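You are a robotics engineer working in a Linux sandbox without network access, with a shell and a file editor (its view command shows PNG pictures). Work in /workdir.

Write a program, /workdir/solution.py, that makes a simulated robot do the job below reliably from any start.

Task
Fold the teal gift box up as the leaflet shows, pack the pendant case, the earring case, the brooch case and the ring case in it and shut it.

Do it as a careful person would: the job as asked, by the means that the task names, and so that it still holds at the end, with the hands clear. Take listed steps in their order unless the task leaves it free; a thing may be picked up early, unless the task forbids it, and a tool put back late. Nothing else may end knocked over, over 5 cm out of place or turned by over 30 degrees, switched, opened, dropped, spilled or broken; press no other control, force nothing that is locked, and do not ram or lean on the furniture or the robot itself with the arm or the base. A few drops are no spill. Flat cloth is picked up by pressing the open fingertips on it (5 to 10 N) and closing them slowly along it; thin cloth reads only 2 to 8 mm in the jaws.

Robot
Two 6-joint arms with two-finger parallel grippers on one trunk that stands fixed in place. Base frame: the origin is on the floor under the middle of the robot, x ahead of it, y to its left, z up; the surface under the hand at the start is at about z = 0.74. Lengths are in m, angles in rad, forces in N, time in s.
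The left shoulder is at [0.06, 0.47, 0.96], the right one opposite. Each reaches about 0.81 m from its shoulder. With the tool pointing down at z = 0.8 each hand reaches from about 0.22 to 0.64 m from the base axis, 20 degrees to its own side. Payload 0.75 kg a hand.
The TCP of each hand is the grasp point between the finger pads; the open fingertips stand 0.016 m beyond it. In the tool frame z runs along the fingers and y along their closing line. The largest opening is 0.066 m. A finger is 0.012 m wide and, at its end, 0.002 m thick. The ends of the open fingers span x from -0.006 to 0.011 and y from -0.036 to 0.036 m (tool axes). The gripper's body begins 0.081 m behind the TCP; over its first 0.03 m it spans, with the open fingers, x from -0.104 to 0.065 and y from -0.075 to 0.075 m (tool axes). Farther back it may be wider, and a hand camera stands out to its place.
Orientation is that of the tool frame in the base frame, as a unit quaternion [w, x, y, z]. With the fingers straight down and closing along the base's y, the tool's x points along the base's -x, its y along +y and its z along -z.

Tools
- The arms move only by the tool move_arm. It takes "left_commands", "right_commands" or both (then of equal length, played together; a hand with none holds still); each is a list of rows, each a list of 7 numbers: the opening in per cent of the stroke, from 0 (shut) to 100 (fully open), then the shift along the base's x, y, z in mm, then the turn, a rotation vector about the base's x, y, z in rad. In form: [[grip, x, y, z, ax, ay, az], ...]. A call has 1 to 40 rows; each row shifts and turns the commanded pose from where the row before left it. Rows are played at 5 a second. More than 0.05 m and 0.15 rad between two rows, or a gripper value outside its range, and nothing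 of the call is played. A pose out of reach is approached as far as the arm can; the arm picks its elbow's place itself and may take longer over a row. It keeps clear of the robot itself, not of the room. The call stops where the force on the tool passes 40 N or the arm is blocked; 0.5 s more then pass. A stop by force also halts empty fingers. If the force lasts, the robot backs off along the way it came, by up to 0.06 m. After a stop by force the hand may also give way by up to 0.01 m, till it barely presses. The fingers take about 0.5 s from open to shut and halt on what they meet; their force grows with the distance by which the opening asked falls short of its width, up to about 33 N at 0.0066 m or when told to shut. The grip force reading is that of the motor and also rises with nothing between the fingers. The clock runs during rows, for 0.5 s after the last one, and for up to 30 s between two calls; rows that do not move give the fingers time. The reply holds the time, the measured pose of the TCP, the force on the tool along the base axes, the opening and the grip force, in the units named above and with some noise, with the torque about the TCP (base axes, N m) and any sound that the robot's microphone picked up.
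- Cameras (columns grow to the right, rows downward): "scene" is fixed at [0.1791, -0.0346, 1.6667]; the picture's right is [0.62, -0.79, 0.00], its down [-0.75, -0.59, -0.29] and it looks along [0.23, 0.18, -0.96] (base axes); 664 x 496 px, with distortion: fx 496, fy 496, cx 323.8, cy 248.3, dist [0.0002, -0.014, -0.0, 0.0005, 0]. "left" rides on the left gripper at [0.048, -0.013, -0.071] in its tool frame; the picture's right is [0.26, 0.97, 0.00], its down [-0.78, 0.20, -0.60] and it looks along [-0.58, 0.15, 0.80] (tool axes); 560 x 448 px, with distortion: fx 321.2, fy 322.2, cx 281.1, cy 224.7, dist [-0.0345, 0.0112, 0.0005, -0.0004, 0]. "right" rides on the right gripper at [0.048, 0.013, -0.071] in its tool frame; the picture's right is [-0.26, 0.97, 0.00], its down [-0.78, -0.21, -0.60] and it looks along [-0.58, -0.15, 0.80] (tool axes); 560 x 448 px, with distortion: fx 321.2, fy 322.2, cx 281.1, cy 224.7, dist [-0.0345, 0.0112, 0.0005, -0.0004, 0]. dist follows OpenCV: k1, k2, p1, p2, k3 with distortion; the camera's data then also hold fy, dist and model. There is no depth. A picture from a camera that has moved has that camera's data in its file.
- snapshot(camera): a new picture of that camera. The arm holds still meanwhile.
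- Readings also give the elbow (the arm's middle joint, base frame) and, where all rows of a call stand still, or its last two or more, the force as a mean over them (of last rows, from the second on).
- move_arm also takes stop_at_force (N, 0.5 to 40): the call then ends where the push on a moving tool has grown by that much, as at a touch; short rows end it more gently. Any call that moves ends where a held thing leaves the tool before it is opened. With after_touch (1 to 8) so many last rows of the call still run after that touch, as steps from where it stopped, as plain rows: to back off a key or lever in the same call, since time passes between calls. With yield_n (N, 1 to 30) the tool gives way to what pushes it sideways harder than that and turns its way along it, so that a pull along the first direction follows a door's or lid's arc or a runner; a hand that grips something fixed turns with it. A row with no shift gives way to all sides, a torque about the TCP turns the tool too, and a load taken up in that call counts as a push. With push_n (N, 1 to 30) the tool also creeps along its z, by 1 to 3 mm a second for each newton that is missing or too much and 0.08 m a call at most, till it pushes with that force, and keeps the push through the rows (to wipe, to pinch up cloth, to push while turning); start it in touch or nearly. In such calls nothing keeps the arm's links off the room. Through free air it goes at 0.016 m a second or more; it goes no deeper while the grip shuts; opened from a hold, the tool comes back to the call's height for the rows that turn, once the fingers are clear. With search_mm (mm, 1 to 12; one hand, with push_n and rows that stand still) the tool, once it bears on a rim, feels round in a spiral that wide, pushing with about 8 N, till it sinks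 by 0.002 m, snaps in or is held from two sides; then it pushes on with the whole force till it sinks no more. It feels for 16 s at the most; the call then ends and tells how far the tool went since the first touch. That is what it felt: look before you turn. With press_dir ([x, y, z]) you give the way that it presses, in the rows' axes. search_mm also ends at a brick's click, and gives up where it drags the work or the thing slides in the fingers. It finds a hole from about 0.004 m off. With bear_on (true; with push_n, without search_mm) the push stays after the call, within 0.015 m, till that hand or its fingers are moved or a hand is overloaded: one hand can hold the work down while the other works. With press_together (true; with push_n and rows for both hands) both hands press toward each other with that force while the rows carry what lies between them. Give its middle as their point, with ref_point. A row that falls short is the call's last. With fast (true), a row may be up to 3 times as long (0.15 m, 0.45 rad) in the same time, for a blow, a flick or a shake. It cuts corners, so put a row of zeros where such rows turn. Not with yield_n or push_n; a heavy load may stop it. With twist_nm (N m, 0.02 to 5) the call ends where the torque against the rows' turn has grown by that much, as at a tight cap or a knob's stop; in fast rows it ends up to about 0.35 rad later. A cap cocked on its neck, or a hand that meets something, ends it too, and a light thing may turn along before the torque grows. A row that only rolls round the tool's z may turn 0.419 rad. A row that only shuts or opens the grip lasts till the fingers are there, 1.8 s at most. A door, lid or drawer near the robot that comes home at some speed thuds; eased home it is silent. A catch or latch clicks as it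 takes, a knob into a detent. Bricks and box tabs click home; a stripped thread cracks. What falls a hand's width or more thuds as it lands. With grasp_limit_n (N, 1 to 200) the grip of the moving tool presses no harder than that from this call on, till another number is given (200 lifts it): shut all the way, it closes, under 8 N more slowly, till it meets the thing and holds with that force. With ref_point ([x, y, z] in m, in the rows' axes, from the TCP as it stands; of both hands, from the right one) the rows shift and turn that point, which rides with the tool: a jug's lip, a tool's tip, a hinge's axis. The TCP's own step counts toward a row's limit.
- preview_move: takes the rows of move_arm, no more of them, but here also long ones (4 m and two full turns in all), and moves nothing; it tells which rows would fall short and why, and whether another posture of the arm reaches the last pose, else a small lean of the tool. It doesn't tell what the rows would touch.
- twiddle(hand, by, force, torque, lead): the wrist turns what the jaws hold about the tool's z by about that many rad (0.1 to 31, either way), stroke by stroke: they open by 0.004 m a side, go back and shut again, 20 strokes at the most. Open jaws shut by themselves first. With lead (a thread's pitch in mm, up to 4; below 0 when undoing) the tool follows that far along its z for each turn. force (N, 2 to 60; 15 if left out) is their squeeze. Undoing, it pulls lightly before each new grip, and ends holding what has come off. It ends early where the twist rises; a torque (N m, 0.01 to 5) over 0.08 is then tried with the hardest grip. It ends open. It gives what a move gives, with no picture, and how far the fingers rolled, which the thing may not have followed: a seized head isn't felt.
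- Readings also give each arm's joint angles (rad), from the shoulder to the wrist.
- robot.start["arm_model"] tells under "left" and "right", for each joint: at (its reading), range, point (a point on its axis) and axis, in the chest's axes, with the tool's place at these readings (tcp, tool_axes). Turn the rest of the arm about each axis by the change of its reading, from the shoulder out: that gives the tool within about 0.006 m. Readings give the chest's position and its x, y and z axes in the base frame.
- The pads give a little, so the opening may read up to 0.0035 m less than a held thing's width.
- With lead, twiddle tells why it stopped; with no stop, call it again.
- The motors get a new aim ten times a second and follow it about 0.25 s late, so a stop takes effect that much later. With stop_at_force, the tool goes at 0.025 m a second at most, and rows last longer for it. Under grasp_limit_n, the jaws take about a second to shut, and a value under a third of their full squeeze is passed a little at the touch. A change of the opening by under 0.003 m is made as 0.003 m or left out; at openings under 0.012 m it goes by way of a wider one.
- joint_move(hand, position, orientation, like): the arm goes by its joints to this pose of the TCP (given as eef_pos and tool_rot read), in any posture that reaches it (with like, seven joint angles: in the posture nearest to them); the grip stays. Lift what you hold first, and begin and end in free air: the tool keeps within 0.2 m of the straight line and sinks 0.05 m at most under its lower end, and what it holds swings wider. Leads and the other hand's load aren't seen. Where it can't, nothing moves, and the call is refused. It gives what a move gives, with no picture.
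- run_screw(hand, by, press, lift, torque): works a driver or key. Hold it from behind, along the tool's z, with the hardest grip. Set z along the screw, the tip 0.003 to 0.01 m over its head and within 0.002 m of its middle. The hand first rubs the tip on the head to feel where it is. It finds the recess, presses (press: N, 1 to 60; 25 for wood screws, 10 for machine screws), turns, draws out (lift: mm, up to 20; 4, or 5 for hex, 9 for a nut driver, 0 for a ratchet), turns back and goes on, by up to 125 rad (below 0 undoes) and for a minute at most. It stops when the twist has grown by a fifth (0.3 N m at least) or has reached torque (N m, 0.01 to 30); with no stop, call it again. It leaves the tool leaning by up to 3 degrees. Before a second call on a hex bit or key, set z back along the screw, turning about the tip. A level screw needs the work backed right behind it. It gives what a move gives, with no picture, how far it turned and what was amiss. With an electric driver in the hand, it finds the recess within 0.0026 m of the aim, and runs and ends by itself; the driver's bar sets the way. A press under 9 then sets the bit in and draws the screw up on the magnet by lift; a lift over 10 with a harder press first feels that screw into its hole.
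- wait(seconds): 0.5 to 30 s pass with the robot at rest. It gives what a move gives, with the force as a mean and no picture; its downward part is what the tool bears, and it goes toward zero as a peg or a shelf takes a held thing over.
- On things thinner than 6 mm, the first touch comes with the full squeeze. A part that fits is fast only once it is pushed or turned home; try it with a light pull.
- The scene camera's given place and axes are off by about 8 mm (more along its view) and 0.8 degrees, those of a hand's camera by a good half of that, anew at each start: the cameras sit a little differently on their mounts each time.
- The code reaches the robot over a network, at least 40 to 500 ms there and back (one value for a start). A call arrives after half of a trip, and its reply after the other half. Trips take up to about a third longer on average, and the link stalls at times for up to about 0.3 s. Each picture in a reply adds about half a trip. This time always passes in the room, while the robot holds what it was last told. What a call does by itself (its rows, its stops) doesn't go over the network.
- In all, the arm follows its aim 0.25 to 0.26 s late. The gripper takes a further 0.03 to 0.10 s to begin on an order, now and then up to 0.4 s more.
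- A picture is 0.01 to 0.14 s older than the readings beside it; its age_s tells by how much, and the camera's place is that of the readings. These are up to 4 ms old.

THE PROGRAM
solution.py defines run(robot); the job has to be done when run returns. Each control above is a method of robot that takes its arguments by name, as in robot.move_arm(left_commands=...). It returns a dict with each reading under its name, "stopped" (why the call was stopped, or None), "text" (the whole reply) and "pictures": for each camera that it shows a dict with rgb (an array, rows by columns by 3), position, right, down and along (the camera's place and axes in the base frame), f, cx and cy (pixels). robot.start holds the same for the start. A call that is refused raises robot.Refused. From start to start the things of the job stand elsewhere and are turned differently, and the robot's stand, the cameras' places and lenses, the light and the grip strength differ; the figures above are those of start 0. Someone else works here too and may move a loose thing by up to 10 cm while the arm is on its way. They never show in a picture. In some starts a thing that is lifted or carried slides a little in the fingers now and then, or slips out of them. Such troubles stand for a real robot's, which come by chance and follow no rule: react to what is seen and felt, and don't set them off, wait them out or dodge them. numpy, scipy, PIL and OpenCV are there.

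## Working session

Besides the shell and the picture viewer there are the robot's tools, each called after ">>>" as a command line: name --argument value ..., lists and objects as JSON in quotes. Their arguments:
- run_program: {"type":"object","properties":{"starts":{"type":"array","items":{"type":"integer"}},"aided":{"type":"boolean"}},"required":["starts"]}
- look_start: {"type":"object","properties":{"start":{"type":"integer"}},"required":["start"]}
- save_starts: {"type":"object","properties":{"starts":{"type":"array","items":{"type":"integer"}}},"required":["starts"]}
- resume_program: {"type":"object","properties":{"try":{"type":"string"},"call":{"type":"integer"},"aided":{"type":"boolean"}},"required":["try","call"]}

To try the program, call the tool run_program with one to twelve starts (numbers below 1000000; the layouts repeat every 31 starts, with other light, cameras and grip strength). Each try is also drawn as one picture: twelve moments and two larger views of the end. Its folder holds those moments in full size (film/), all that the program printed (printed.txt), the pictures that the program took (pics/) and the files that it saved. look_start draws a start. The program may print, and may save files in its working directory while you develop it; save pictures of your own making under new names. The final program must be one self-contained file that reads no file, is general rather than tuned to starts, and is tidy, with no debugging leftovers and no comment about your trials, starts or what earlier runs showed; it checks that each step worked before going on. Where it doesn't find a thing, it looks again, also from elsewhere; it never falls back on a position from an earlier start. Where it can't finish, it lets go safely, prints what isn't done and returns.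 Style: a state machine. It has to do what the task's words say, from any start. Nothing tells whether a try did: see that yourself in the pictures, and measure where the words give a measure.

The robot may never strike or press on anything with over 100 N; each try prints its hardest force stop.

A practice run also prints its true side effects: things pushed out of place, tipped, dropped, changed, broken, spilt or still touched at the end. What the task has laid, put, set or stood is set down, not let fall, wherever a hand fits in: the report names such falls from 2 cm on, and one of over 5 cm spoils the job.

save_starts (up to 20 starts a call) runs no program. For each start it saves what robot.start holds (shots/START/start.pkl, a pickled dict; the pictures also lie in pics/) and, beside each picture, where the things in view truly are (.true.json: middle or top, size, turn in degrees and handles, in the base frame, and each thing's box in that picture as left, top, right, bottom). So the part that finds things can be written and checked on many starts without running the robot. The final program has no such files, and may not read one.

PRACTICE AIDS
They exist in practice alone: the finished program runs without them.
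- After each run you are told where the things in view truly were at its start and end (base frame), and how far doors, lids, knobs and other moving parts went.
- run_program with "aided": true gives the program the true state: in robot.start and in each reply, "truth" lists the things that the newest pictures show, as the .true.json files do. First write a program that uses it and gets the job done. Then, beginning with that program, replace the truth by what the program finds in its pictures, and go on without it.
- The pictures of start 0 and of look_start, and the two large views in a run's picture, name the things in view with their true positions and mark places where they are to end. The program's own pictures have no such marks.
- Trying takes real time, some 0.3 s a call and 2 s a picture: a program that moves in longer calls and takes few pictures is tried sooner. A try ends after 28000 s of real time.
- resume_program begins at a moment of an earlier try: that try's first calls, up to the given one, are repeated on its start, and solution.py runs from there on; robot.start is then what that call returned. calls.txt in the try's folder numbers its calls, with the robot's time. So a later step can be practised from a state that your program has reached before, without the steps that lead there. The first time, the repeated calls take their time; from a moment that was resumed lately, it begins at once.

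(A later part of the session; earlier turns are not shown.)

```bash
cd /workdir && cat src/d_plan.py; grep -n "def lift_keys" -A32 runs/070_start35/solution.py; grep -n "^def lift(" -A28 runs/070_start35/solution.py
```

```text
# ---------------------------------------------------------------- room for the hands and the box

class Hull:
    """A convex piece of the hand as half-spaces, with points along its edges."""

    def __init__(self, corners):
        hull = ConvexHull(corners)
        planes = np.unique(hull.equations.round(6), axis=0)
        self.normals, self.offsets = planes[:, :3], -planes[:, 3]
        on = abs(corners @ self.normals.T - self.offsets) < 1e-5
        self.points = np.concatenate([
            np.linspace(corners[i], corners[j], int(np.linalg.norm(corners[i] - corners[j]) / (2 * MM)) + 2)
            for i, j in combinations(hull.vertices, 2) if (on[i] & on[j]).sum() >= 2])

    def distance(self, points):
        return (points @ self.normals.T - self.offsets).max(axis=-1)


FINGERS = {s: Hull(finger_hull(s, 0.0)) for s in (1, -1)}
PALM_HULLS = [Hull(part) for part in PALM]
# The hand as balls (x, y, z, radius); those of the fingers move apart with them.
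PALM_BALLS = np.array([(0, y, -92, 40) for y in (-50, 0, 50)] + [(0, 0, z, 42) for z in (-140, -190)]
                      + [(-78, 0, -107, 40), (46, 0, -82, 32)]) * MM
FINGER_BALLS = np.array([(4, 2, 6, 11), (2, 7, -14, 18), (0, 14, -45, 27)]) * MM
BODY_X, BODY_Z = 0.188, 0.843              # the robot's own platform reaches this far and this high
SIDES = ("left", "right")
OTHER = {"left": "right", "right": "left"}


def finger_points(finger, opening):
    return FINGERS[finger].points + finger * opening / 2 * EY


def hand_balls(pose, opening):
    balls = np.concatenate([PALM_BALLS] + [(FINGER_BALLS + (0, opening / 2, 0, 0)) * (1, s, 1, 1) for s in (1, -1)])
    return np.c_[carry(pose, balls[:, :3]), balls[:, 3]]


def balls_apart(a, b):
    """The least gap between two sets of balls; b may be a stack of such sets."""
    gaps = cdist(a[:, :3], b.reshape(-1, 4)[:, :3]) - a[:, 3:] - b.reshape(-1, 4)[:, 3]
    return gaps.min(axis=0).reshape(b.shape[:-1]).min(axis=-1)


def hand_corners(pose, opening):
    return carry(pose, np.concatenate(PALM + [finger_hull(s, opening)[:8] for s in (1, -1)]))


def card_points(angles, panels=PANELS):
    """Points all over these panels, in the box frame."""
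    frames = panel_frames(np.eye(4), angles)
    return np.concatenate([np.empty((0, 3))] + [carry(frames[s.panel], s.cloud) for s in SOLIDS if s.panel in panels])


def clearance(pose, opening, for_palm, for_fingers):
    """The least gap from a hand's palm to one set of points on the card and from its fingers to another."""
    palm, fingers = (carry(inverse(pose), points) for points in (for_palm, for_fingers))
    palm, fingers = palm[palm[:, 2] < -0.05], fingers[(abs(fingers) < 0.08).all(axis=1)]
    gaps = [hull.distance(palm) for hull in PALM_HULLS]
    gaps += [hull.distance(fingers - s * opening / 2 * EY) for s, hull in FINGERS.items()]
    return np.concatenate(gaps).min(initial=0.02) - CARD / 2


class Room:
    """Which of the table is bare, and how high the things on the rest of it may be."""

    CELL, CORNER, SHAPE = 5 * MM, np.array([0.0, -0.7]), (190, 300)
    TALL, BESIDE, LOW = 0.13, 0.05, 0.022
    NEAR_EDGE, FAR = 0.27, 0.6

    def __init__(self):
        self.cells = np.c_[np.indices(self.SHAPE).reshape(2, -1).T * self.CELL + self.CORNER,
                           np.full(np.prod(self.SHAPE), TABLE_Z)]
        self.bare = np.zeros(len(self.cells), bool)
        self.cases = {}                        # where each case was last seen outside the box
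        self.measure()

    def see(self, belief, picture):
        """Any picture can show that the table is bare; only the one from above, that something stands on it."""
        pose = belief.camera(picture)
        pixels, depth = picture.pixels(pose, self.cells)
        seen = (depth > 0.05) & picture.inside(pixels) & ~picture.at(belief.hidden(picture, pose, 6), pixels)
        seen &= ~picture.at(picture.is_teal, pixels)
        colour = np.log(picture.at(picture.rgb, pixels) + 4)
        tint = colour[:, ::2] - colour[:, 1:2]
        card = carry(belief.box(), card_points(belief.angles()))
        near_card = cKDTree(card).query(self.cells, distance_upper_bound=0.05)[0]
        wood = seen & (near_card > 0.015) & (near_card < 0.05) & (tint[:, 0] - tint[:, 1] > 0.3)
        if wood.sum() > 50:
            table = np.linalg.norm(tint - np.median(tint[wood], axis=0), axis=1) < 0.2
            self.bare |= seen & table
            if picture.camera == "scene":
                self.bare &= ~seen | table | (colour.max(axis=1) < np.median(colour[wood, 0]) - 0.6)
        self.bare |= near_card < 9 * MM
        self.measure()

    def measure(self):
        taken = ~self.bare & (self.cells[:, 0] > self.NEAR_EDGE)
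        taken = cv2.morphologyEx(taken.reshape(self.SHAPE).astype(np.uint8), cv2.MORPH_OPEN, np.ones((4, 4), np.uint8))
        heights = np.where(self.cells[:, 0] > self.FAR, self.TALL, self.BESIDE)
        for place in self.cases.values():
            heights[np.linalg.norm(self.cells[:, :2] - place[:2], axis=1) < 0.11] = self.LOW
        self.heights = cv2.dilate(taken * heights.reshape(self.SHAPE), np.ones((5, 5), np.uint8))
        outside, inside = (cv2.distanceTransform(mask, cv2.DIST_L2, 5) for mask in (1 - taken, taken))
        self.distances = (outside - inside) * self.CELL

    def at(self, grid, points):
        index = np.round((points[..., :2] - self.CORNER) / self.CELL).astype(int)
        return grid[np.clip(index[..., 0], 0, self.SHAPE[0] - 1), np.clip(index[..., 1], 0, self.SHAPE[1] - 1)]

    def hand_fits(self, corners):
        """Whether a hand with these corners (or each of many) is clear of the things around and of the robot."""
        height = self.at(self.heights, corners)
        return (((corners[..., 2] > TABLE_Z + height + 0.01) | (height == 0))
                & ((corners[..., 0] > BODY_X) | (corners[..., 2] > BODY_Z))).all(axis=-1)


# ---------------------------------------------------------------- choosing a stroke, an arm and a place
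# Strokes are given in the box frame, so that they follow the box when it is seen to have moved.

class Stroke:
    """One way to do a step: make(angles) gives its keys for the creases as they are."""

    def __init__(self, make, angles, cost=0.0, sides=SIDES):
        self.make, self.cost, self.sides = make, cost, sides
        keys = make(angles)
        self.keys = [keys[i] for i in np.unique(np.linspace(0, len(keys) - 1, 7).round().astype(int))]
        self.poses = np.array([key.pose for key in self.keys])
        self.wrists = self.poses[:, :3, 3] - Chain.HAND * self.poses[:, :3, 2]
        self.corners = np.concatenate([hand_corners(key.pose, key.opening) for key in self.keys])
        self.balls = np.array([hand_balls(key.pose, key.opening) for key in self.keys])

    def is_clear(self, touched):
        """Whether the hand keeps off the table and the card; the fingers may touch the named panels."""
        rest = [name for name in PANELS if name not in touched]
        return all(hand_corners(key.pose, 0.0)[:8 * len(PALM), 2].min() > 0.015
                   and clearance(key.pose, key.opening, card_points(key.angles), card_points(key.angles, rest)) > 2 * MM
                   for key in self.keys)

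    def ease(self, rig, side, boxes):
        """How well an arm can play the stroke with the box in each of these frames; -inf where it cannot."""
        chain = rig.hands[side].chain
        q = chain.joints(boxes[:, None] @ self.poses) - rig.belief[side][:6]
        room = chain.room(q).min(axis=1)
        able = (side in self.sides) & (room > 0.08) & (abs(np.diff(q, axis=1)).max(axis=(1, 2), initial=0) < 1.5)
        able[able] = rig.room.hand_fits(spread_over(boxes[able], self.corners))
        return np.where(able, np.minimum(room, 0.4) - self.cost, -np.inf)


def pressing(spot, lean, heading, spin, angles):
    """The key at which the shut fingers stand on a spot of the box frame."""
    rot = turn(heading * EZ) @ turn(lean * EY) @ turn(spin * EZ) @ DOWN
    tip = np.r_[finger_hull(1, 0)[:4], finger_hull(-1, 0)[:4]]
    low = tip[tip @ rot[2] < (tip @ rot[2]).min() + 0.3 * MM].mean(axis=0)
    return [Key(frame(rot, spot - rot @ low), 0.0, angles=angles)]


def laid_over(pose, edge):
    """The pose, shifted so that the shut fingers lie across an edge along x, their tips reaching beyond it."""
    pose = shifted(pose, (edge[1] + 6 * MM - carry(pose, finger_hull(1, 0)[:4] * (1, 0, 1))[:, 1].min()) * EY)
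    points = carry(pose, np.r_[finger_points(1, 0), finger_points(-1, 0)])
    over = points[abs(points[:, 1] - edge[1]) < MM]
    return shifted(pose, (edge - over[over[:, 2].argmin()]) * (1, 0, 1))


def leaning(wall, spot, lean, heading, spin, angles):
    """The key at which the shut fingers, from outside, lie across a wall's top at a spot of its inner edge."""
    about = frame(np.c_[-PANELS[wall].axis, np.cross(PANELS[wall].axis, EZ), EZ])
    spot = carry(inverse(about), spot)
    return [key._replace(pose=about @ laid_over(key.pose, spot)) for key in pressing(spot, lean, heading, spin, angles)]


TILTS = [(0, 0), *product((22, 43), range(0, 360, 30))]
RIM = np.array([0, -58.4, 44])             # the inner edge of the latched front wall's top, in mm
RIM_TILTS = list(product((45, 55), range(-150, -29, 15)))


def holds_on(spots, stages, wall=None):
    """Ways to press on one of these spots (in mm), flat or on a wall, that keep clear of the card in these stages."""
    spots = np.array(list(spots)) * MM
    make, tilts = (partial(leaning, wall), RIM_TILTS) if wall else (pressing, TILTS)
    points = np.concatenate([card_points(angles) for angles in stages])
    points = points[points[:, 2] > spots[0, 2] + 3 * MM]
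    holds = [Stroke(partial(make, spot, lean * DEG, heading * DEG, spin * DEG), stages[0], lean / 300)
             for spot, (lean, heading), spin in product(spots, tilts, (0, 90, 180, 270))]
    return [hold for hold in holds if hold.corners[:8 * len(PALM), 2].min() > 0.015
            and clearance(hold.poses[0], 0.0, points, points) > 4 * MM]


# A task is one step of the job: the strokes that could do it, the procedure that plays one, and up to two lists of
# holds for the other hand: of the first it needs one all through the stroke, of the second one at its end.
SPANS = slice(None), slice(-1, None)
Task = namedtuple("Task", "name creases strokes holds perform")
Plan = namedtuple("Plan", "score task side stroke holds index", defaults=(None,) * 5)


def standing_walls(angles):
    walls = [name for name in ("left side", "right side") if 60 * DEG < angles[name] < 110 * DEG]
    return walls + ["front"] if is_latched(angles) else walls


def is_latched(angles):
    return angles["front"] > 78 * DEG and angles["top"] + angles["inner"] > 140 * DEG


class Places:
    """The places to which the box can be slid without touching anything, and the way to each."""

    STEP = np.array([0.015, 0.015, 10 * DEG])

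    def __init__(self, rig):
        now, may_turn = rig.belief["place"], standing_walls(rig.belief.angles())
        counts = [np.arange(np.ceil((low - at) / step), (high - at) / step)
                  for low, high, at, step in zip((0.27, -0.05), (0.56, 0.42), now, self.STEP)]
        counts = [np.union1d(steps, [0]) for steps in counts] + [np.arange(-19, 20) if may_turn else [0]]
        cells = np.stack(np.meshgrid(*counts, indexing="ij"), axis=-1)
        self.places, here = now + cells * self.STEP, (cells == 0).all(axis=-1)
        points = card_points(rig.belief.angles())
        rim = np.concatenate([np.linspace(a, b, int(np.linalg.norm(b - a) / 0.015) + 1, endpoint=False)
                              for hull in [points[ConvexHull(points[:, :2]).vertices]]
                              for a, b in zip(hull, np.roll(hull, -1, axis=0))])
        rim = spread_over(placed(self.places.reshape(-1, 3)), rim)
        space = np.minimum(rig.room.at(rig.room.distances, rim), rim[..., 0] - BODY_X).min(axis=1).reshape(here.shape)
        self.steps = np.where(here, 0.0, np.inf)
        for step in range(1, here.size):
            free = space >= min(0.012, space[here][0] + 3 * MM * (step - 2))
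            reached = binary_dilation(np.isfinite(self.steps), np.ones((3, 3, 3))) & free & np.isinf(self.steps)
            if not reached.any():
                break
            self.steps[reached] = step
        self.cells = np.argwhere(np.isfinite(self.steps))
        self.boxes = placed(self.places[tuple(self.cells.T)])
        self.costs = 0.03 * self.steps[tuple(self.cells.T)]

    def way(self, index):
        cell, home, way = self.cells[index], np.argwhere(self.steps == 0)[0], []
        while self.steps[tuple(cell)] > 0:
            way.insert(0, self.places[tuple(cell)])
            nearer = self.cells[(abs(self.cells - cell).max(axis=1) == 1)
                                & (self.steps[tuple(self.cells.T)] < self.steps[tuple(cell)])]
            aim = cell + (home - cell) / self.steps[tuple(cell)]
            cell = min(nearer, key=lambda near: np.linalg.norm(near - aim))
        return way


def arms_cross(left, right):
    """Whether with the wrists at these points one hand would stand in the way of the other's forearm."""
    crossed = left[..., 1] < right[..., 1] - 0.06
    for side, own, other in (("left", left, right), ("right", right, left)):
        way, apart = unit((Chain(side).shoulder - own)[..., :2]), (other - own)[..., :2]
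        along = (apart * way).sum(axis=-1)
        crossed |= (along > 0) & ((apart ** 2).sum(axis=-1) - along ** 2 < 0.085 ** 2)
    return crossed


def best_plan(rig, task, boxes, costs=0.0):
    """The best arm, stroke and holds for a task, with the box in one of these frames."""
    best = Plan(-np.inf)
    if not (task.strokes and all(task.holds)):
        return best
    balls = [np.array([np.concatenate(hold.balls) for hold in holds]) for holds in task.holds]
    wrists = [np.array([hold.wrists[-1:] for hold in holds]) for holds in task.holds]
    fits = [[balls_apart(np.concatenate(stroke.balls[span]), group) > 0.008 for group, span in zip(balls, SPANS)]
            for stroke in task.strokes]
    for side in SIDES:
        ease = np.array([stroke.ease(rig, side, boxes) for stroke in task.strokes]) - costs
        places = np.argsort(-ease.max(axis=0))[:1500]
        places = places[np.isfinite(ease.max(axis=0)[places])]
        holding = [np.array([hold.ease(rig, OTHER[side], boxes[places]) for hold in holds]) for holds in task.holds]
        for stroke, own, fit in zip(task.strokes, ease[:, places], fits):
            tables = [np.where(row[:, None], table, -np.inf) for row, table in zip(fit, holding)]
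            hope = 0.6 * own + 0.4 * np.min([table.max(axis=0) for table in tables] or [own], axis=0)
            for j in np.argsort(-hope)[:200]:
                if hope[j] <= best.score:
                    break
                box, columns = boxes[places[j]], []
                for table, theirs, span in zip(tables, wrists, SPANS):
                    pair = {side: carry(box, stroke.wrists[span]), OTHER[side]: carry(box, theirs)}
                    columns.append(np.where(arms_cross(**pair).any(axis=1), -np.inf, table[:, j]))
                score = 0.6 * own[j] + 0.4 * min([column.max() for column in columns] or [own[j]])
                if score > best.score:
                    best = Plan(score, task, side, stroke,
                                [holds[column.argmax()] for holds, column in zip(task.holds, columns)], places[j])
    return best


def plan_any(rig, makers, content):
    """A plan for one of some tasks, and the way along which to slide the box first if no plan reaches this score."""
    tasks, best = [], Plan(-np.inf)
    for make in makers:
        tasks.append(make())
        best = max(best, best_plan(rig, tasks[-1], rig.belief.box()[None]), key=lambda plan: plan.score)
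        if best.score > content:
            return best, []
    places = Places(rig)
    moved = max((best_plan(rig, task, places.boxes, places.costs) for task in tasks), key=lambda plan: plan.score)
    if moved.score > best.score + 0.06:
        return moved, places.way(moved.index)
    if best.task is None:
        raise Trouble(f"no hand finds a way to {tasks[0].name}")
    return best, []
1410:def lift_keys(crease, u, pitch, flip, angles, end=50 * DEG):
1411-    """One finger stands on the blank, the other takes a flat panel by its edge; tilting the hand raises the edge."""
1412-    length, base = length_of(crease), fold_frame(crease, angles)
1413-    stand = np.array([-min(0.02, STROKE - length - 5 * MM), CARD / 2, u])
1414-
1415-    def key(angle, spare=0.0, height=0.0):
1416-        reach = edge_at(length, angle, u) + 0.5 * MM * radial(angle + SQUARE) - stand
1417-        width = min(np.linalg.norm(reach) + spare, STROKE)
1418-        pose = fork(stand + height * EY, width, INNER, -np.arctan2(reach[1], reach[0]), pitch, flip)
1419-        return Key(base @ pose, width, angles={**angles, crease: angle})
1420-
1421-    return ([key(0, 4.5 * MM, height * MM) for height in (30, 6, 0)] + [key(angle) for angle in np.linspace(0, end, 7)]
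1422-            + [key(end, STROKE, height * MM) for height in (4, 30)])
1423-
1424-
1425-def last_hinge(creases, angles):
1426-    """The hinge of the last of some panels in a row and its angle, in the fold frame of the first."""
1427-    hinge = (inverse(fold_frame(creases[0], angles)) @ fold_frame(creases[-1], angles))[:3, 3] * (1, 1, 0)
1428-    return hinge, sum(angles[name] for name in creases)
1429-
1430-
1431-def sweep_keys(creases, end, u, lean, pitch, flip, angles):
1432-    """The outer finger gets behind the raised edge of a row of panels and carries the first round to the end angle."""
1433-    length, start, base, keys = length_of(creases[-1]), angles[creases[0]], fold_frame(creases[0], angles), []
1434-    for turned in np.linspace(0, end - start, int((end - start) / (11 * DEG)) + 2):
1435-        load = min(1, turned / (15 * DEG))
1436-        state = {**angles, creases[0]: start + turned, **{name: angles[name] + 7 * DEG * load for name in creases[1:]}}
1437-        hinge, angle = last_hinge(creases, state)
1438-        overlap = length * np.interp(angle, (35 * DEG, 60 * DEG), (0.5, 0.27))
1439-        pose = behind(hinge, angle, length, overlap, u, FORK, OUTER, lean, pitch, flip)
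1440-        keys.append(Key(base @ pose, FORK, base[:3, :3] @ radial(max(angle, 50 * DEG) + SQUARE) * 5 * load, state))
1441-    return coming_to(keys, 8 * MM * base[:3, 0])
1442-
1887:def lift(rig, plan):
1888-    side, hand = plan.side, rig.hands[plan.side]
1889-    make_way(rig, side, rig.belief.box() @ plan.stroke.poses[0])
1890-    keys = reach_for(rig, side, plan.stroke)
1891-    follow(rig, side, keys[1:3] + pushing(keys[2:4], -20 * EZ), 0.025)
1892-    rig.bear(side, 21)
1893-    rig.grip(side, 0.0, grasp_limit_n=12)
1894-    follow(rig, side, pushing(shut_on(keys[4:-2]), hand.push), 0.025)
1895-    rig.grip(side, hand.width + 3.5 * MM, grasp_limit_n=200)
1896-    follow(rig, side, keys[-2:], 0.04)
1897-    rig.belief.disturb(6 * MM)
1898-    expect(rig.belief, **{plan.task.creases[0]: 15 * DEG})
1899-
1900-
1901-def sweeping(creases, angles):
1902-    crease, kind = creases[0], kind_of(creases[0])
1903-    shift, away = 30 if kind in ("side", "front") else 15, np.sign(PANELS[crease].axis[1])
1904-    strokes = choices(partial(sweep_keys, creases, BENDS[kind][0] * DEG), angles, creases,
1905-                      u=millimetres(0, -shift, shift), lean=degrees(22, 32, best=28), pitch=PITCHES, flip=FLIPS)
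1906-    spots = {"side": (away * np.array([58, 25]), (0, -42, 42, -85, 85)), "front": ((0, -40, 40), (0, 40)),
1907-             "wing": (away * np.array([50, 10]), (150, 180, 210)), "flap": ((0, -30, 30), (120, 140))}[kind]
1908-    holds = holding(strokes, *spots) + (holding_sides(strokes, angles, [0]) if kind == "front" else [])
1909-    return Task(f"fold the {crease} up", list(creases[::2]), strokes, [holds], sweep)
1910-
1911-
1912-def sweep(rig, plan):
1913-    side, crease = plan.side, plan.task.creases[0]
1914-    press(rig, OTHER[side], plan.holds[0], HOLD)
1915-    keys = reach_for(rig, side, plan.stroke)
```

```bash
cd /workdir && for s in 7 9 26 8 28; do echo "--- $s"; W=130 ./L 28 200 072_start$s | grep -E "PLAN|grip|f \[47\]|misses|!|f \[0\]" | awk '/PLAN/{print; next} /misses/{m=$0; next} /f \[0\]/{l=$0; next} /grip 16/{print m; print l; next} /f \[47\]/{if(!(n++%2))print; next} /!/{print}' ; done | cut -c1-120
```

```text
--- 7
 ! 29 move_arm ['left hand out of reach, approached as far as the arm can: row 2 (row 2: joint 6 at its end (1 is at the
131 PLAN 0s lift the inner left 0.39 [-0.015, 0.0, -1.0] [] 
 misses [1. 0.5]

150 PLAN 0s lift the left wing left 0.08 [-0.015, -0.262, -1.0] [] 
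 misses [2.1 1.1]
160 f [0] l [-90 164 5] miss [-2.2 0. -0.2] F [-7 -6 18] w 54.0 | y-75 t0 Lw 2
162 f [47] l [-83 162 10] miss [ 0. -2.2 -6.7] F [-4 -1 10] w 15.0 | y-75 t0 Lw 15
166 PLAN 0s lift the left side left 0.40 [0.0, 0.0, 1.0] [] 
 misses [1.8 1.2]
176 f [0] l [-98 -1 3] miss [-1.6 -0.7 -0. ] F [-8 -5 17] w 59.0 | y-77 t0 Ls 0
178 f [47] l [-91 -6 8] miss [ -0.3 -5.7 -10.1] F [-5 -3 1] w 5.3 | y-78 t0 Ls 0
 ! 180 move_arm stopped in row 5 (left hand): the force on the tool passed its limit a
191 PLAN 0s lift the right side left -0.06 [-0.035, 0.262, -1.0] [] 
--- 9
 29 PLAN 0s lift the left wing left 0.38 [-0.015, 0.0, -1.0] [] 
 misses [1.5 0.9]
 39 f [0] l [-88 163 3] miss [-0.5 -0.8 -0.1] F [-7 6 20] w 51.4 | y7 t0 Lw 0
 41 f [47] l [-83 167 5] miss [-0.4 3.5 -9.4] F [-3 3 1] w 0.0 | y8 t0 Lw 0
 48 PLAN 0s lift the right wing left 0.32 [0.015, 0.0, 1.0] [] 
 misses [1.4 0.4]
 58 f [0] l [ 89 165 2] miss [ 0.8 0.8 -0.3] F [ 5 -3 24] w 55.6 | y8 t0 Rw 2
 60 f [47] l [ 85 165 14] miss [ 2.6 0.6 -0.2] F [ 8 -4 15] w 39.5 | y8 t0 Rw 43
 69 PLAN 0s lift the flap left 0.38 [0.015, 0.0, 1.0] [] 
 misses [0.7 0.6]
 78 f [0] l [ 14 237 2] miss [-0.5 1. 0.1] F [-6 4 17] w 51.4 | y9 t0 flap 1
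 80 f [47] l [ 12 230 9] miss [-3.5 -0.8 -5.4] F [-2 3 6] w 16.8 | y10 t0 flap 10
 84 PLAN 0s lift the left side left 0.30 [0.035, 0.0, -1.0] [] 
 misses [2.5 1.5]
 94 f [0] l [-98 36 4] miss [-1.5 0.7 -0.3] F [-4 7 17] w 59.2 | y10 t0 Ls 0
 96 f [47] l [-88 42 5] miss [ 2.4 6.9 -13.4] F [-1 2 3] w 0.0 | y9 t0 Ls 4
100 PLAN 0s lift the right side left 0.07 [-0.035, -0.262, 1.0] [] 
 misses [ 0.6 -0.3]
108 f [0] l [98 35 3] miss [1.4 0.4 0.2] F [ 9 -8 23] w 60.2 | y9 t0 Rs 2
110 f [47] l [93 36 16] miss [ 2.4 1.1 -1.6] F [ 6 -5 13] w 43.0 | y10 t0 Rs 26
--- 26
 29 PLAN 0s lift the left wing left 0.37 [-0.015, 0.0, -1.0] [] 
 misses [-1.3 -1.4]
 39 f [0] l [-89 162 1] miss [-1.3 -1.8 0.2] F [-7 -8 21] w 51.8 | y-70 t0 Lw 1
 41 f [47] l [-88 164 11] miss [-5.3 -0.1 -1.5] F [-2 -2 13] w 34.7 | y-70 t0 Lw 26
 45 PLAN 0s lift the right wing left -0.00 [0.0, 0.262, 1.0] [] 
 misses [ 1.3 -0.3]
 55 f [0] l [ 90 180 4] miss [ 1.6 1.5 -0.5] F [ 4 2 24] w 52.8 | y-71 t0 Rw 0
 57 f [47] l [ 76 183 4] miss [ -7. 3.8 -11.2] F [-1 5 16] w 0.0 | y-71 t0 Rw 1
 ! 58 move_arm ["left hand out of reach, approached as far as the arm can: row 1 (row 1: the arm can't take that pose fr
 62 PLAN 0s lift the flap left 0.15 [-0.015, 0.0, -1.0] [] 
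 misses [1.7 0.7]
 73 f [0] l [-15 238 2] miss [ 0.2 2. -0.1] F [ 0 5 22] w 50.8 | y-70 t0 flap 0
 ! 75 move_arm stopped in row 9 (left hand): the force on the tool passed its limit a
 76 f [47] l [-13 227 6] miss [0.6 0.6 0.8] F [0 0 1] w 21.5 | y-70 t0 flap 1
 84 PLAN 0s lift the left side left 0.29 [0.035, 0.0, 1.0] [] 
 misses [-0.3 -0.9]
 91 f [0] l [-96 37 1] miss [ 0.6 1.5 -0.3] F [-7 -3 20] w 58.1 | y-70 t0 Ls 0
 95 f [47] l [-93 37 48] miss [ 2. 1.9 -1.3] F [ 2 2 -3] w 66.0 | y-70 t0 Ls 15
 97 PLAN 0s lift the right side left 0.18 [-0.035, 0.0, -1.0] [] 
 misses [1. 0.3]
106 f [0] l [98 34 2] miss [ 1. -1.4 -0.3] F [ 9 4 22] w 59.4 | y-70 t0 Rs 0
110 f [47] l [96 34 51] miss [ 0.3 -1.3 0.6] F [-1 0 -3] w 65.7 | y-71 t0 Rs 0
--- 8
 30 PLAN 0s lift the inner left 0.39 [0.015, 0.0, -1.0] [] 
 misses [-0.5 -0.8]

 47 PLAN 0s lift the left wing left 0.03 [-0.015, -0.262, -1.0] [] 
 misses [1.5 0.6]
 57 f [0] l [-90 163 3] miss [-1.8 -1.1 -0.2] F [-8 -3 22] w 54.0 | y-57 t0 Lw 1
 59 f [47] l [-86 163 12] miss [-3.1 -0.9 -3.5] F [-7 -1 17] w 29.1 | y-57 t0 Lw 16
 63 PLAN 0s lift the left side left 0.27 [0.0, 0.0, -1.0] [] 
 misses [ 0. -0.2]
 72 f [0] l [-98 0 2] miss [-1.4 -0.4 0.5] F [-10 -3 22] w 60.0 | y-57 t0 Ls 1
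 74 f [47] l [-90 -1 11] miss [ 1.1 -1.4 -5.3] F [-2 0 10] w 31.0 | y-58 t0 Ls 10
--- 28
 28 PLAN 0s lift the inner left 0.39 [0.015, 0.0, -1.0] [] 
 misses [-1.1 2. ]

 44 PLAN 0s lift the left wing left 0.01 [-0.015, -0.262, -1.0] [] 
 misses [2.9 1.7]
 54 f [0] l [-88 163 5] miss [-0.2 -1.4 -0.1] F [-9 -6 18] w 53.9 | y-65 t0 Lw 1
 56 f [47] l [-82 163 12] miss [ 0.8 -1.3 -4.5] F [-4 0 13] w 23.0 | y-65 t0 Lw 15
 60 PLAN 0s lift the left side left 0.34 [-0.035, 0.0, -1.0] [] 
 misses [1.4 1.5]
 70 f [0] l [-98 -35 3] miss [-1. 0.2 -0.2] F [-8 -1 19] w 60.3 | y-65 t0 Ls 0
 72 f [47] l [-91 -37 12] miss [-0. -1.7 -6.4] F [-2 -1 9] w 23.9 | y-66 t0 Ls 11
```

```bash
cd /workdir && for s in 7 9 31 35 37 36; do echo "--- $s"; W=130 ./L 28 900 070_start$s | awk '/PLAN/{p=($0 ~ /lift/); if(p)print; n=0; next} p&&/f \[50\]/{if(!(n++%2))print; next} p&&/grip 12/{print}' ; done | cut -c1-110 | head -120; sed -n 1,60p dev.py | cut -c1-200
```

```text
--- 7
 31 PLAN 0s lift the left side left 0.40 [0.0, 0.0, 1.0] [] 
 35 grip 12 l [-97 -1 3] miss [-0.9 -0.6 0.9] F [-7 -2 22] w 57.5 | y-75 t0 Ls 0
 36 f [50] l [-91 0 18] miss [-1.7 -0.3 1. ] F [-9 -3 19] w 51.0 | y-75 t0 Ls 49
 60 PLAN 1s lift the right side left 0.34 [0.0, 0.0, -1.0] [] 2 [373.4 164.2 -98. ]
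 62 PLAN 1s lift the right side left 0.34 [0.0, 0.0, -1.0] [] 2 [373.2 163.8 -98.2]
 71 PLAN 0s lift the right side left 0.39 [0.0, 0.0, -1.0] [] 
 75 grip 12 l [97 -1 2] miss [ 0.2 -0.6 0.1] F [ 0 -1 21] w 59.5 | y-98 t0 Rs 1
 76 f [50] l [90 0 18] miss [ 0.7 -0.4 0.8] F [ 4 2 19] w 52.5 | y-98 t0 Rs 51
187 PLAN 0s lift the inner left 0.34 [0.0, 0.0, 1.0] [] 1 [ 393.5 156.4 -110.2]
189 PLAN 0s lift the inner left 0.34 [0.0, 0.0, 1.0] [] 1 [ 393.4 156.1 -110.1]
198 PLAN 0s lift the inner left 0.32 [0.015, 0.0, -1.0] [] 
203 grip 12 l [ -13 -130 3] miss [0.1 0.4 0.3] F [1 0 0] w 57.8 | y-110 t0 fr 1 top 0 in -0 Ls 81 Rs 81 LF 87 
208 PLAN 0s lift the inner left 0.37 [0.0, 0.0, -1.0] [] 
220 PLAN 0s lift the inner left 0.40 [0.0, 0.0, 1.0] [] 
232 PLAN 0s lift the inner left 0.40 [0.0, 0.0, 1.0] [] 
--- 9
 30 PLAN 0s lift the left side left 0.31 [0.035, 0.0, 1.0] [] 
 34 grip 12 l [-99 35 3] miss [-2.7 0.4 1. ] F [-6 8 24] w 57.0 | y7 t0 Ls 0
 35 f [50] l [-96 35 17] miss [-6.3 0.3 -0.7] F [-9 4 19] w 45.5 | y7 t0 Ls 44
 39 PLAN 1s lift the right side left 0.07 [-0.035, 0.0, 1.0] [] 
 43 grip 12 l [98 36 2] miss [ 1.6 1.3 -0.2] F [ 5 -5 22] w 61.6 | y7 t0 Rs 1
 44 f [50] l [94 37 16] miss [ 4.4 1.5 -1. ] F [ 6 -4 16] w 45.8 | y7 t0 Rs 43
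205 PLAN 0s lift the inner left 0.32 [0.0, 0.0, -1.0] [] 2 [387. 88.2 -55.7]
207 PLAN 0s lift the inner left 0.32 [0.0, 0.0, -1.0] [] 2 [387.1 88.2 -55.8]
216 PLAN 0s lift the inner left 0.39 [0.015, 0.0, -1.0] [] 
220 grip 12 l [ -17 -126 3] miss [-1.7 -2.6 2.8] F [ 0 -1 25] w 54.9 | y-56 t0 fr -0 top 1 in 0 Ls 83 Rs 83 LF
225 PLAN 0s lift the inner left 0.37 [0.0, 0.0, -1.0] [] 
229 grip 12 l [ 1 -123 4] miss [1.3 0.6 2. ] F [ 3 0 20] w 57.7 | y-57 t0 fr -0 top 3 in -1 Ls 83 Rs 83 LF 86 
234 PLAN 0s lift the inner left 0.38 [0.0, 0.0, -1.0] [] 
238 grip 12 l [ 1 -122 4] miss [1.5 0.8 1.1] F [ 5 -1 19] w 58.4 | y-57 t0 fr -0 top 4 in -1 Ls 83 Rs 83 LF 86
243 PLAN 0s lift the inner left 0.38 [0.0, 0.0, -1.0] [] 
--- 31
 29 PLAN 0s lift the left side left 0.40 [0.0, 0.0, 1.0] [] 
 33 grip 12 l [-97 0 2] miss [-0.9 -0.4 0.2] F [-5 -8 20] w 60.6 | y-91 t0 Ls 0
 34 f [50] l [-91 -1 18] miss [-1.7 -0.7 1. ] F [-8 -7 21] w 52.3 | y-91 t0 Ls 51
 58 PLAN 0s lift the right side left 0.35 [0.035, 0.0, -1.0] [] 
 90 PLAN 0s lift the right side left 0.36 [0.035, 0.0, -1.0] [] 
 94 grip 12 l [ 97 -36 2] miss [ 0.8 -1.4 0.5] F [ 2 -2 22] w 59.3 | y-95 t0 Rs 2
 95 f [50] l [ 92 -36 18] miss [ 2.6 -1. 0.6] F [ 8 2 15] w 50.2 | y-95 t0 Rs 50
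226 PLAN 0s lift the inner left 0.40 [0.0, 0.0, -1.0] [] 
230 grip 12 l [ -2 -129 2] miss [-1.6 -5.9 -0. ] F [-1 -6 26] w 51.2 | y-39 t0 fr -0 top 1 in 0 Ls 86 Rs 84 LF
235 PLAN 0s lift the inner left 0.40 [0.0, 0.0, -1.0] [] 
239 grip 12 l [ -1 -136 2] miss [ -0.7 -12.9 1.1] F [ -3 -12 23] w 35.9 | y-39 t0 fr -1 top 4 in -1 Ls 86 Rs 8
244 PLAN 0s lift the inner left 0.40 [0.0, 0.0, -1.0] [] 
248 grip 12 l [ -1 -134 2] miss [ -1.4 -10.7 0.9] F [ -5 -10 27] w 41.6 | y-39 t0 fr -1 top 4 in 3 Ls 86 Rs 84
253 PLAN 0s lift the inner left 0.40 [0.0, 0.0, -1.0] [] 
--- 35
 29 PLAN 0s lift the left side left 0.28 [0.035, 0.0, 1.0] [] 
 34 grip 12 l [-99 35 2] miss [-2.4 0.4 -0.2] F [-7 -5 22] w 58.6 | y-65 t0 Ls 0
 35 f [50] l [-93 36 17] miss [-3.3 0.6 -0. ] F [-9 -1 18] w 50.6 | y-65 t0 Ls 49
 59 PLAN 0s lift the right side left 0.25 [0.0, -0.262, -1.0] [] 
 63 grip 12 l [97 -4 2] miss [ 0.3 -3.9 -1.2] F [ 4 1 21] w 62.1 | y-67 t0 Rs 1
 64 f [50] l [90 -3 18] miss [ 0.6 -3.2 -0.1] F [ 6 -1 16] w 50.6 | y-67 t0 Rs 49
216 PLAN 0s lift the inner left 0.40 [0.0, 0.0, -1.0] [] 
220 grip 12 l [ -5 -132 0] miss [-4.9 -8.5 -0.5] F [-10 -13 29] w 52.5 | y-77 t0 fr -0 top 0 in 0 Ls 87 Rs 79 
361 PLAN 0s lift the left wing left 0.17 [-0.015, -0.262, 1.0] [] 
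365 grip 12 l [-96 162 4] miss [-7.8 -1.6 0.7] F [-6 -8 25] w 46.4 | y-107 t0 Lw 0
366 f [50] l [-91 162 15] miss [-8.9 -1.8 -0.1] F [-8 -6 19] w 40.6 | y-107 t0 Lw 45
370 PLAN 1s lift the right wing left 0.06 [0.015, 0.262, -1.0] [] 
374 grip 12 l [ 88 162 3] miss [-0.3 -2. 0. ] F [ 4 3 23] w 52.8 | y-108 t0 Rw 1
375 f [50] l [ 73 163 8] miss [-9.7 -0.7 -7. ] F [-4 1 16] w 13.1 | y-108 t0 Rw 4
382 PLAN 1s lift the right wing left 0.08 [0.015, 0.262, -1.0] [] 
387 grip 12 l [ 88 163 3] miss [-0.2 -1.1 0.3] F [ 3 3 21] w 53.1 | y-108 t0 Rw 4
388 f [50] l [ 83 163 16] miss [ 0.2 -1.1 1.1] F [ 6 4 16] w 44.2 | y-108 t0 Rw 56
395 PLAN 9s lift the flap left 0.27 [0.0, 0.0, 1.0] [] 4 [316.6 239.3 -68.1]
397 PLAN 9s lift the flap left 0.27 [0.0, 0.0, 1.0] [] 4 [316.5 239.1 -68. ]
406 PLAN 2s lift the flap left 0.39 [0.0, 0.0, 1.0] [] 
410 grip 12 l [ -2 238 3] miss [-1.8 2.5 1.7] F [ 3 8 20] w 47.0 | y-68 t0 flap 1
411 f [50] l [ -3 234 14] miss [-2.7 2.9 1. ] F [ 3 7 19] w 42.6 | y-68 t0 flap 46
--- 37
 28 PLAN 0s lift the left side left 0.29 [0.035, 0.0, 1.0] [] 
 32 grip 12 l [-99 36 2] miss [-2.2 0.9 0.6] F [-7 -5 21] w 59.7 | y-91 t0 Ls 1
 33 f [50] l [-96 36 17] miss [-6.4 1.1 0.1] F [-9 -4 18] w 47.6 | y-91 t0 Ls 47
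 57 PLAN 0s lift the right side left 0.25 [0.0, -0.262, -1.0] [] 
 62 grip 12 l [99 -2 4] miss [ 2.4 -2.2 0.9] F [ 6 1 19] w 59.7 | y-93 t0 Rs 1
 63 f [50] l [93 -2 19] miss [ 2.9 -2. 0.8] F [ 7 -1 16] w 48.8 | y-93 t0 Rs 48
207 PLAN 0s lift the inner left 0.37 [0.015, 0.0, -1.0] [] 
211 grip 12 l [ -11 -125 2] miss [ 4.4 -1.9 1.2] F [ 6 -7 21] w 58.9 | y-14 t0 fr -0 top 0 in 0 Ls 83 Rs 84 LF
328 PLAN 5s lift the left wing left 0.24 [-0.015, 0.0, 1.0] [] 5 [327.4 222.3 -81.9]
330 PLAN 4s lift the left wing left 0.24 [-0.015, 0.0, 1.0] [] 5 [327.4 222.4 -81.8]
339 PLAN 0s lift the left wing left 0.39 [-0.015, 0.0, 1.0] [] 
343 grip 12 l [-89 167 1] miss [-1.5 2.8 0.1] F [-5 -5 22] w 49.9 | y-81 t0 Lw 0
344 f [50] l [-82 160 4] miss [ 0.9 -3.6 -10.3] F [-3 -4 5] w 0.0 | y-80 t0 Lw 2
348 PLAN 0s lift the left wing left 0.38 [-0.015, 0.0, 1.0] [] 
352 grip 12 l [-89 167 1] miss [-1.2 3.2 0.2] F [-6 -6 19] w 48.4 | y-81 t0 Lw 2
353 f [50] l [-88 168 13] miss [-5.5 3.5 -0.8] F [-10 -3 18] w 37.1 | y-81 t0 Lw 45
359 PLAN 1s lift the right wing left 0.19 [0.015, 0.0, -1.0] [] 
363 grip 12 l [ 91 162 2] miss [ 3.1 -1.6 0.4] F [ 5 1 22] w 49.1 | y-81 t0 Rw 1
364 f [50] l [ 88 163 14] miss [ 5.1 -1.4 -0.1] F [ 8 3 15] w 41.3 | y-81 t0 Rw 48
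371 PLAN 2s lift the flap left 0.24 [-0.015, 0.0, -1.0] [] 
375 grip 12 l [-12 238 1] miss [2.6 2.1 0.5] F [-1 1 18] w 51.9 | y-81 t0 flap 1
376 f [50] l [-12 224 3] miss [ 3.1 -6.4 -9.6] F [ 1 -1 13] w 0.0 | y-81 t0 flap 3
382 PLAN 2s lift the flap left 0.23 [-0.015, 0.0, 1.0] [] 
386 grip 12 l [-15 236 1] miss [-0.3 0.5 -0.1] F [ 3 8 21] w 50.3 | y-81 t0 flap 3
387 f [50] l [-15 232 14] miss [-0.4 1.4 0.2] F [ 1 8 15] w 42.5 | y-81 t0 flap 51
--- 36
 37 PLAN 1s lift the right side left 0.25 [0.0, -0.262, -1.0] [] 
 41 grip 12 l [98 -1 3] miss [ 1.9 -1.2 0. ] F [ 0 -2 19] w 60.4 | y-70 t0 Rs 0
 42 f [50] l [92 -1 19] miss [ 2.4 -0.8 0.3] F [ 6 1 15] w 50.5 | y-70 t0 Rs 49
227 PLAN 0s lift the inner left 0.24 [0.015, -0.262, -1.0] [] 
231 grip 12 l [ -17 -125 3] miss [-1.5 -1.5 -1.3] F [ 3 -5 21] w 59.5 | y3 t0 fr -0 top 0 in 0 Ls 86 Rs 84 LF 
379 PLAN 3s lift the left wing left 0.31 [0.0, 0.0, 1.0] [] 3 [365.9 203.8 -55.3]
381 PLAN 3s lift the left wing left 0.31 [0.0, 0.0, 1.0] [] 3 [366. 203.9 -55.3]
390 PLAN 0s lift the left wing left 0.40 [0.0, 0.0, -1.0] [] 
396 grip 12 l [-90 181 1] miss [-2.6 2. 0.2] F [-7 -5 22] w 53.0 | y-56 t0 Lw 1
397 f [50] l [-87 181 14] miss [-4.6 2.4 0.4] F [-6 1 18] w 41.7 | y-56 t0 Lw 49
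401 PLAN 1s lift the right wing left 0.19 [0.015, 0.0, 1.0] [] 
406 grip 12 l [ 88 165 2] miss [-0.4 1.5 -0.9] F [ 7 4 22] w 47.8 | y-57 t0 Rw 1
407 f [50] l [ 83 165 14] miss [ 0.4 1.6 -1.3] F [ 8 3 17] w 41.1 | y-57 t0 Rw 46
412 PLAN 2s lift the flap left 0.37 [-0.015, 0.0, 1.0] [] 
416 grip 12 l [-14 236 1] miss [ 0.5 -0.1 0.5] F [ 3 2 22] w 49.1 | y-55 t0 flap 1
417 f [50] l [-14 231 13] miss [0.6 0.8 0.2] F [-2 2 22] w 43.0 | y-55 t0 flap 48


# ======================================================= dev harness
import pickle, os, time, traceback
np.set_printoptions(precision=1, suppress=True, linewidth=220)
RESUME = None; THEN = None; STOP = None; SPLIT = (); PICS = True
def say(*a):
    open('log.txt', 'a').write(' '.join(str(x) for x in a) + '\n')
SHORT = {'left side': 'Ls', 'right side': 'Rs', 'left front ear': 'LF', 'right front ear': 'RF', 'left back ear': 'LB', 'right back ear': 'RB',
         'front': 'fr', 'top': 'top', 'inner': 'in', 'back': 'bk', 'lid': 'lid', 'left wing': 'Lw', 'right wing': 'Rw', 'flap': 'flap'}
THEIRS = {'front': 'front wall', 'top': 'wall top', 'inner': 'inner wall', 'back': 'back wall', 'flap': 'lid flap', 'left wing': 'left lid wing', 'right wing': 'right lid wing'}
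class Recorder:
    def __init__(s, robot):
        s.r = robot; s.start = robot.start; s.Refused = robot.Refused; s.n = 0; s.calls = []; s.truth = {}; s.fresh = set(); s.note(robot.start); s.last = robot.start
    def note(s, r):
        if r.get('truth'):
            t = r['truth']; t = t['things'] if isinstance(t, dict) else t
            s.fresh = {x['name'] for x in t}
            for x in t: s.truth[x['name']] = x
    def __getattr__(s, name):
        f = getattr(s.r, name)
        def call(**kw):
            s.n += 1
            r = f(**kw); s.note(r)
            if 'clock' in r: s.last = r
            ex = [l for l in r['text'].split('\n') if not l.startswith(('stops so far', 'clock', 'left_', 'right_', 'chest', 'left joints', 'right joints'))]
            if name != 'snapshot' and (r.get('stopped') or ex): say('   !', s.n, name, (r.get('stopped') or '')[:70] or ex)
            s.calls.append((s.n, name, kw, {k: v for k, v in r.items() if k not in ('pictures', 'text')}))
            return r
        return call
JOB = []
def tang(k):
    R = JOB[0].rig.robot; n = 'teal gift box ' + THEIRS.get(k, k); t = R.truth.get(n)
    return '%.0f%s' % (t['now'], '' if n in R.fresh else '?') if t else '-'
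def focus():
    P = JOB[0].plan
    if not P or not P.task.creases: return []
    c = P.task.creases
    return ['front', 'top', 'inner', 'left side', 'right side', 'left front ear', 'right front ear'] if 'inner' in c else ['back', 'lid', 'flap', 'left wing', 'right wing'] if 'lid' in c else c
def tstate():
    R = JOB[0].rig.robot; b = R.truth.get('teal gift box')
    return ('T %.0f %.0f %.0f y%.0f t%s ' % (*np.array(b['centre']) * 1000, b['yaw'], b['tilt']) if b else '') + ' '.join('%s %s' % (SHORT[k], tang(k)) for k in focus()) if b else ''
def st(rig, side, tag=''):
    h = rig.hands[side]; inv = inverse(rig.belief.box())
    p = carry(inv @ rig.pose(side), TIP) * 1000; a = carry(inv @ rig.aim(side), TIP) * 1000
    say('%3d   %s %s' % (rig.robot.n, tag, side[0]), p.round().astype(int), 'miss', p - a, 'F', (inv[:3, :3] @ h.force).round().astype(int), 'w %.1f' % (h.width * 1000), '|', tstate())
def overlay(B, p, name):
    im = np.ascontiguousarray(p.rgb[..., ::-1].clip(0, 255).astype(np.uint8))
    px, ac, _ = B.box_edges(p, B.hidden(p, B.camera(p), 7))
    if len(px):
        off, ok = p.falling_edges(p.teal, px, ac, np.full(len(px), 2.5), 4)
        for u, o, k in zip(px, off, ok): cv2.circle(im, tuple(np.round(u * 16).astype(int)), 14, (0, 255, 255) if k and abs(o) < 1.3 else (0, 0, 255), -1, shift=4)
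    cv2.imwrite(name + '.jpg', im)
SCANS = []
_scan = Belief.scan
def scan(self, p, c):
    r = _scan(self, p, c); SCANS.append(' '.join('%s %.0f(%.0f,%.0f)' % (SHORT[k], a / DEG, 100 * l, 100 * m) for k, (a, l, m) in r.items())); return r
Belief.scan = scan
_take_in = take_in
def take_in(B, p, creases=(), **k):
```

```bash
cd /workdir && sed -n 60,200p dev.py | cut -c1-220
```

```text
def take_in(B, p, creases=(), **k):
    SCANS.clear(); r = _take_in(B, p, creases, **k); R = JOB[0].rig.robot
    if PICS: overlay(B, p, 'o%03d' % R.n)
    off = [(SHORT[k], round(B.angle(k) / DEG), tang(k)) for k in SHORT if tang(k) != '-' and tang(k)[-1] != '?' and abs(float(tang(k)) - B.angle(k) / DEG) > 6]
    say('%3d  look' % R.n, p.camera[0], 'ok' if r is not None else 'FAIL', '%d/%d %.2f' % B.quality, 'B %.0f %.0f y%.1f' % tuple(B['place'] * (1000, 1000, 1 / DEG)), ' '.join('%s %.0f' % (SHORT[k], B.angle(k) / DEG) for 
_find_case = find_case
def find_case(B, p, name, near, reach):
    pl, sc = _find_case(B, p, name, near, reach); R = JOB[0].rig.robot; t = R.truth.get(name)
    say('%3d  case' % R.n, p.camera[0], name[:4], '%.2f' % sc, None if pl is None else pl * (1000, 1000, 1 / DEG), t and (t['centre'], t['yaw'], t['tilt'])); return pl, sc
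def splitting(f, tag):
    def g(rig, side, keys, *a, **k):
        keys = list(keys); P = JOB[0].plan; n = 2 if P and any(s in P.task.name for s in SPLIT) else 999
        for i in range(0, len(keys), n):
            try: f(rig, side, keys[i:i + n], *a, **k)
            finally:
                A = keys[i:i + n][-1].angles
                st(rig, side, tag + (' ' + str([round(A[c] / DEG) for c in (ROLL if 'inner' in P.task.creases else P.task.creases)]) if A and P else ''))
    return g
follow = splitting(follow, 'f'); follow_held = splitting(follow_held, 'h')
_grip = Rig.grip
def grip(rig, side, *a, **k):
    r = _grip(rig, side, *a, **k); st(rig, side, 'grip %s' % k.get('grasp_limit_n', '')); return r
Rig.grip = grip
_bear = Rig.bear
def bear(rig, side, f):
    n = rig.robot.n; _bear(rig, side, f)
    if rig.robot.n > n: st(rig, side, 'bear %s' % f)
Rig.bear = bear
_both = Rig.move_both
def move_both(rig, w, speed):
    r = _both(rig, w, speed); st(rig, list(w)[0], 'both'); return r
Rig.move_both = move_both
_plan_any = plan_any
def plan_any(rig, makers, content):
    t = time.process_time(); P, way = _plan_any(rig, makers, content)
    num = lambda m: [round(float(a), 3) for a in m.args if isinstance(a, (int, float))]
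    say('%3d PLAN %.0fs' % (rig.robot.n, time.process_time() - t), P.task.name, P.side, '%.2f' % P.score, num(P.stroke.make), [(np.round(h.poses[0][:3, 3] * 1000).astype(int).tolist(), num(h.make)) for h in P.holds], len
def checkpoint(job):
    rig = job.rig; B = rig.belief
    pickle.dump(dict(n=rig.robot.n, mean=B.mean, cov=B.cov, packed=B.packed, hands={s: {k: v for k, v in vars(h).items() if k != 'chain'} for s, h in rig.hands.items()}, truth=rig.robot.truth, bare=np.packbits(rig.room.b
def restore(job, path):
    rig = job.rig; c = pickle.load(open(path, 'rb')); rig.robot.n = c['n']; B = rig.belief; B.mean, B.cov, B.packed = c['mean'], c['cov'], c['packed']
    for s, h in rig.hands.items(): vars(h).update(c['hands'][s])
    rig.robot.truth = {**c['truth'], **rig.robot.truth}; rig.room.bare = np.unpackbits(c['bare'])[:len(rig.room.bare)] > 0; rig.room.cases = c['cases']; rig.room.measure(); job.hauls = c['hauls']; job.calibrated = True
    if B.angle('top') + B.angle('inner') > 160 * DEG: B.lock_front()
class Halt(Exception): pass
class DevJob(Job):
    def find(self):
        if RESUME and not self.calibrated: restore(self, RESUME); return (lambda: THEN(self)) if THEN else self.choose
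        return Job.find(self)
    def choose(self):
        checkpoint(self); say('%3d == choose t=%.0f cpu=%.0f wall=%s' % (self.rig.robot.n, self.rig.robot.last.get('clock', 0), time.process_time(), time.strftime('%H:%M:%S'))); return Job.choose(self)
    def perform(self):
        if STOP and STOP(self): raise Halt(self.plan.task.name)
        return Job.perform(self)
    def recover(self):
        say('%3d TROUBLE' % self.rig.robot.n, self.troubles[-1]); return Job.recover(self)
    def give_up(self):
        say('%3d GIVE UP' % self.rig.robot.n, self.troubles[-1]); return Job.give_up(self)
def run(robot):
    job = DevJob(Recorder(robot)); JOB[:] = [job]
    try: job.run()
    except Halt as e: say('halt before', e)
    except Exception: say(traceback.format_exc()); print(traceback.format_exc()[-600:])
    say('END', job.rig.robot.n, dict((k, v) for k, v in job.tries.items() if v > 1), job.troubles, ' '.join('%s %s' % (v, tang(k)) for k, v in SHORT.items()))
    pickle.dump(job.rig.robot.calls, open('calls.pkl', 'wb'))
```

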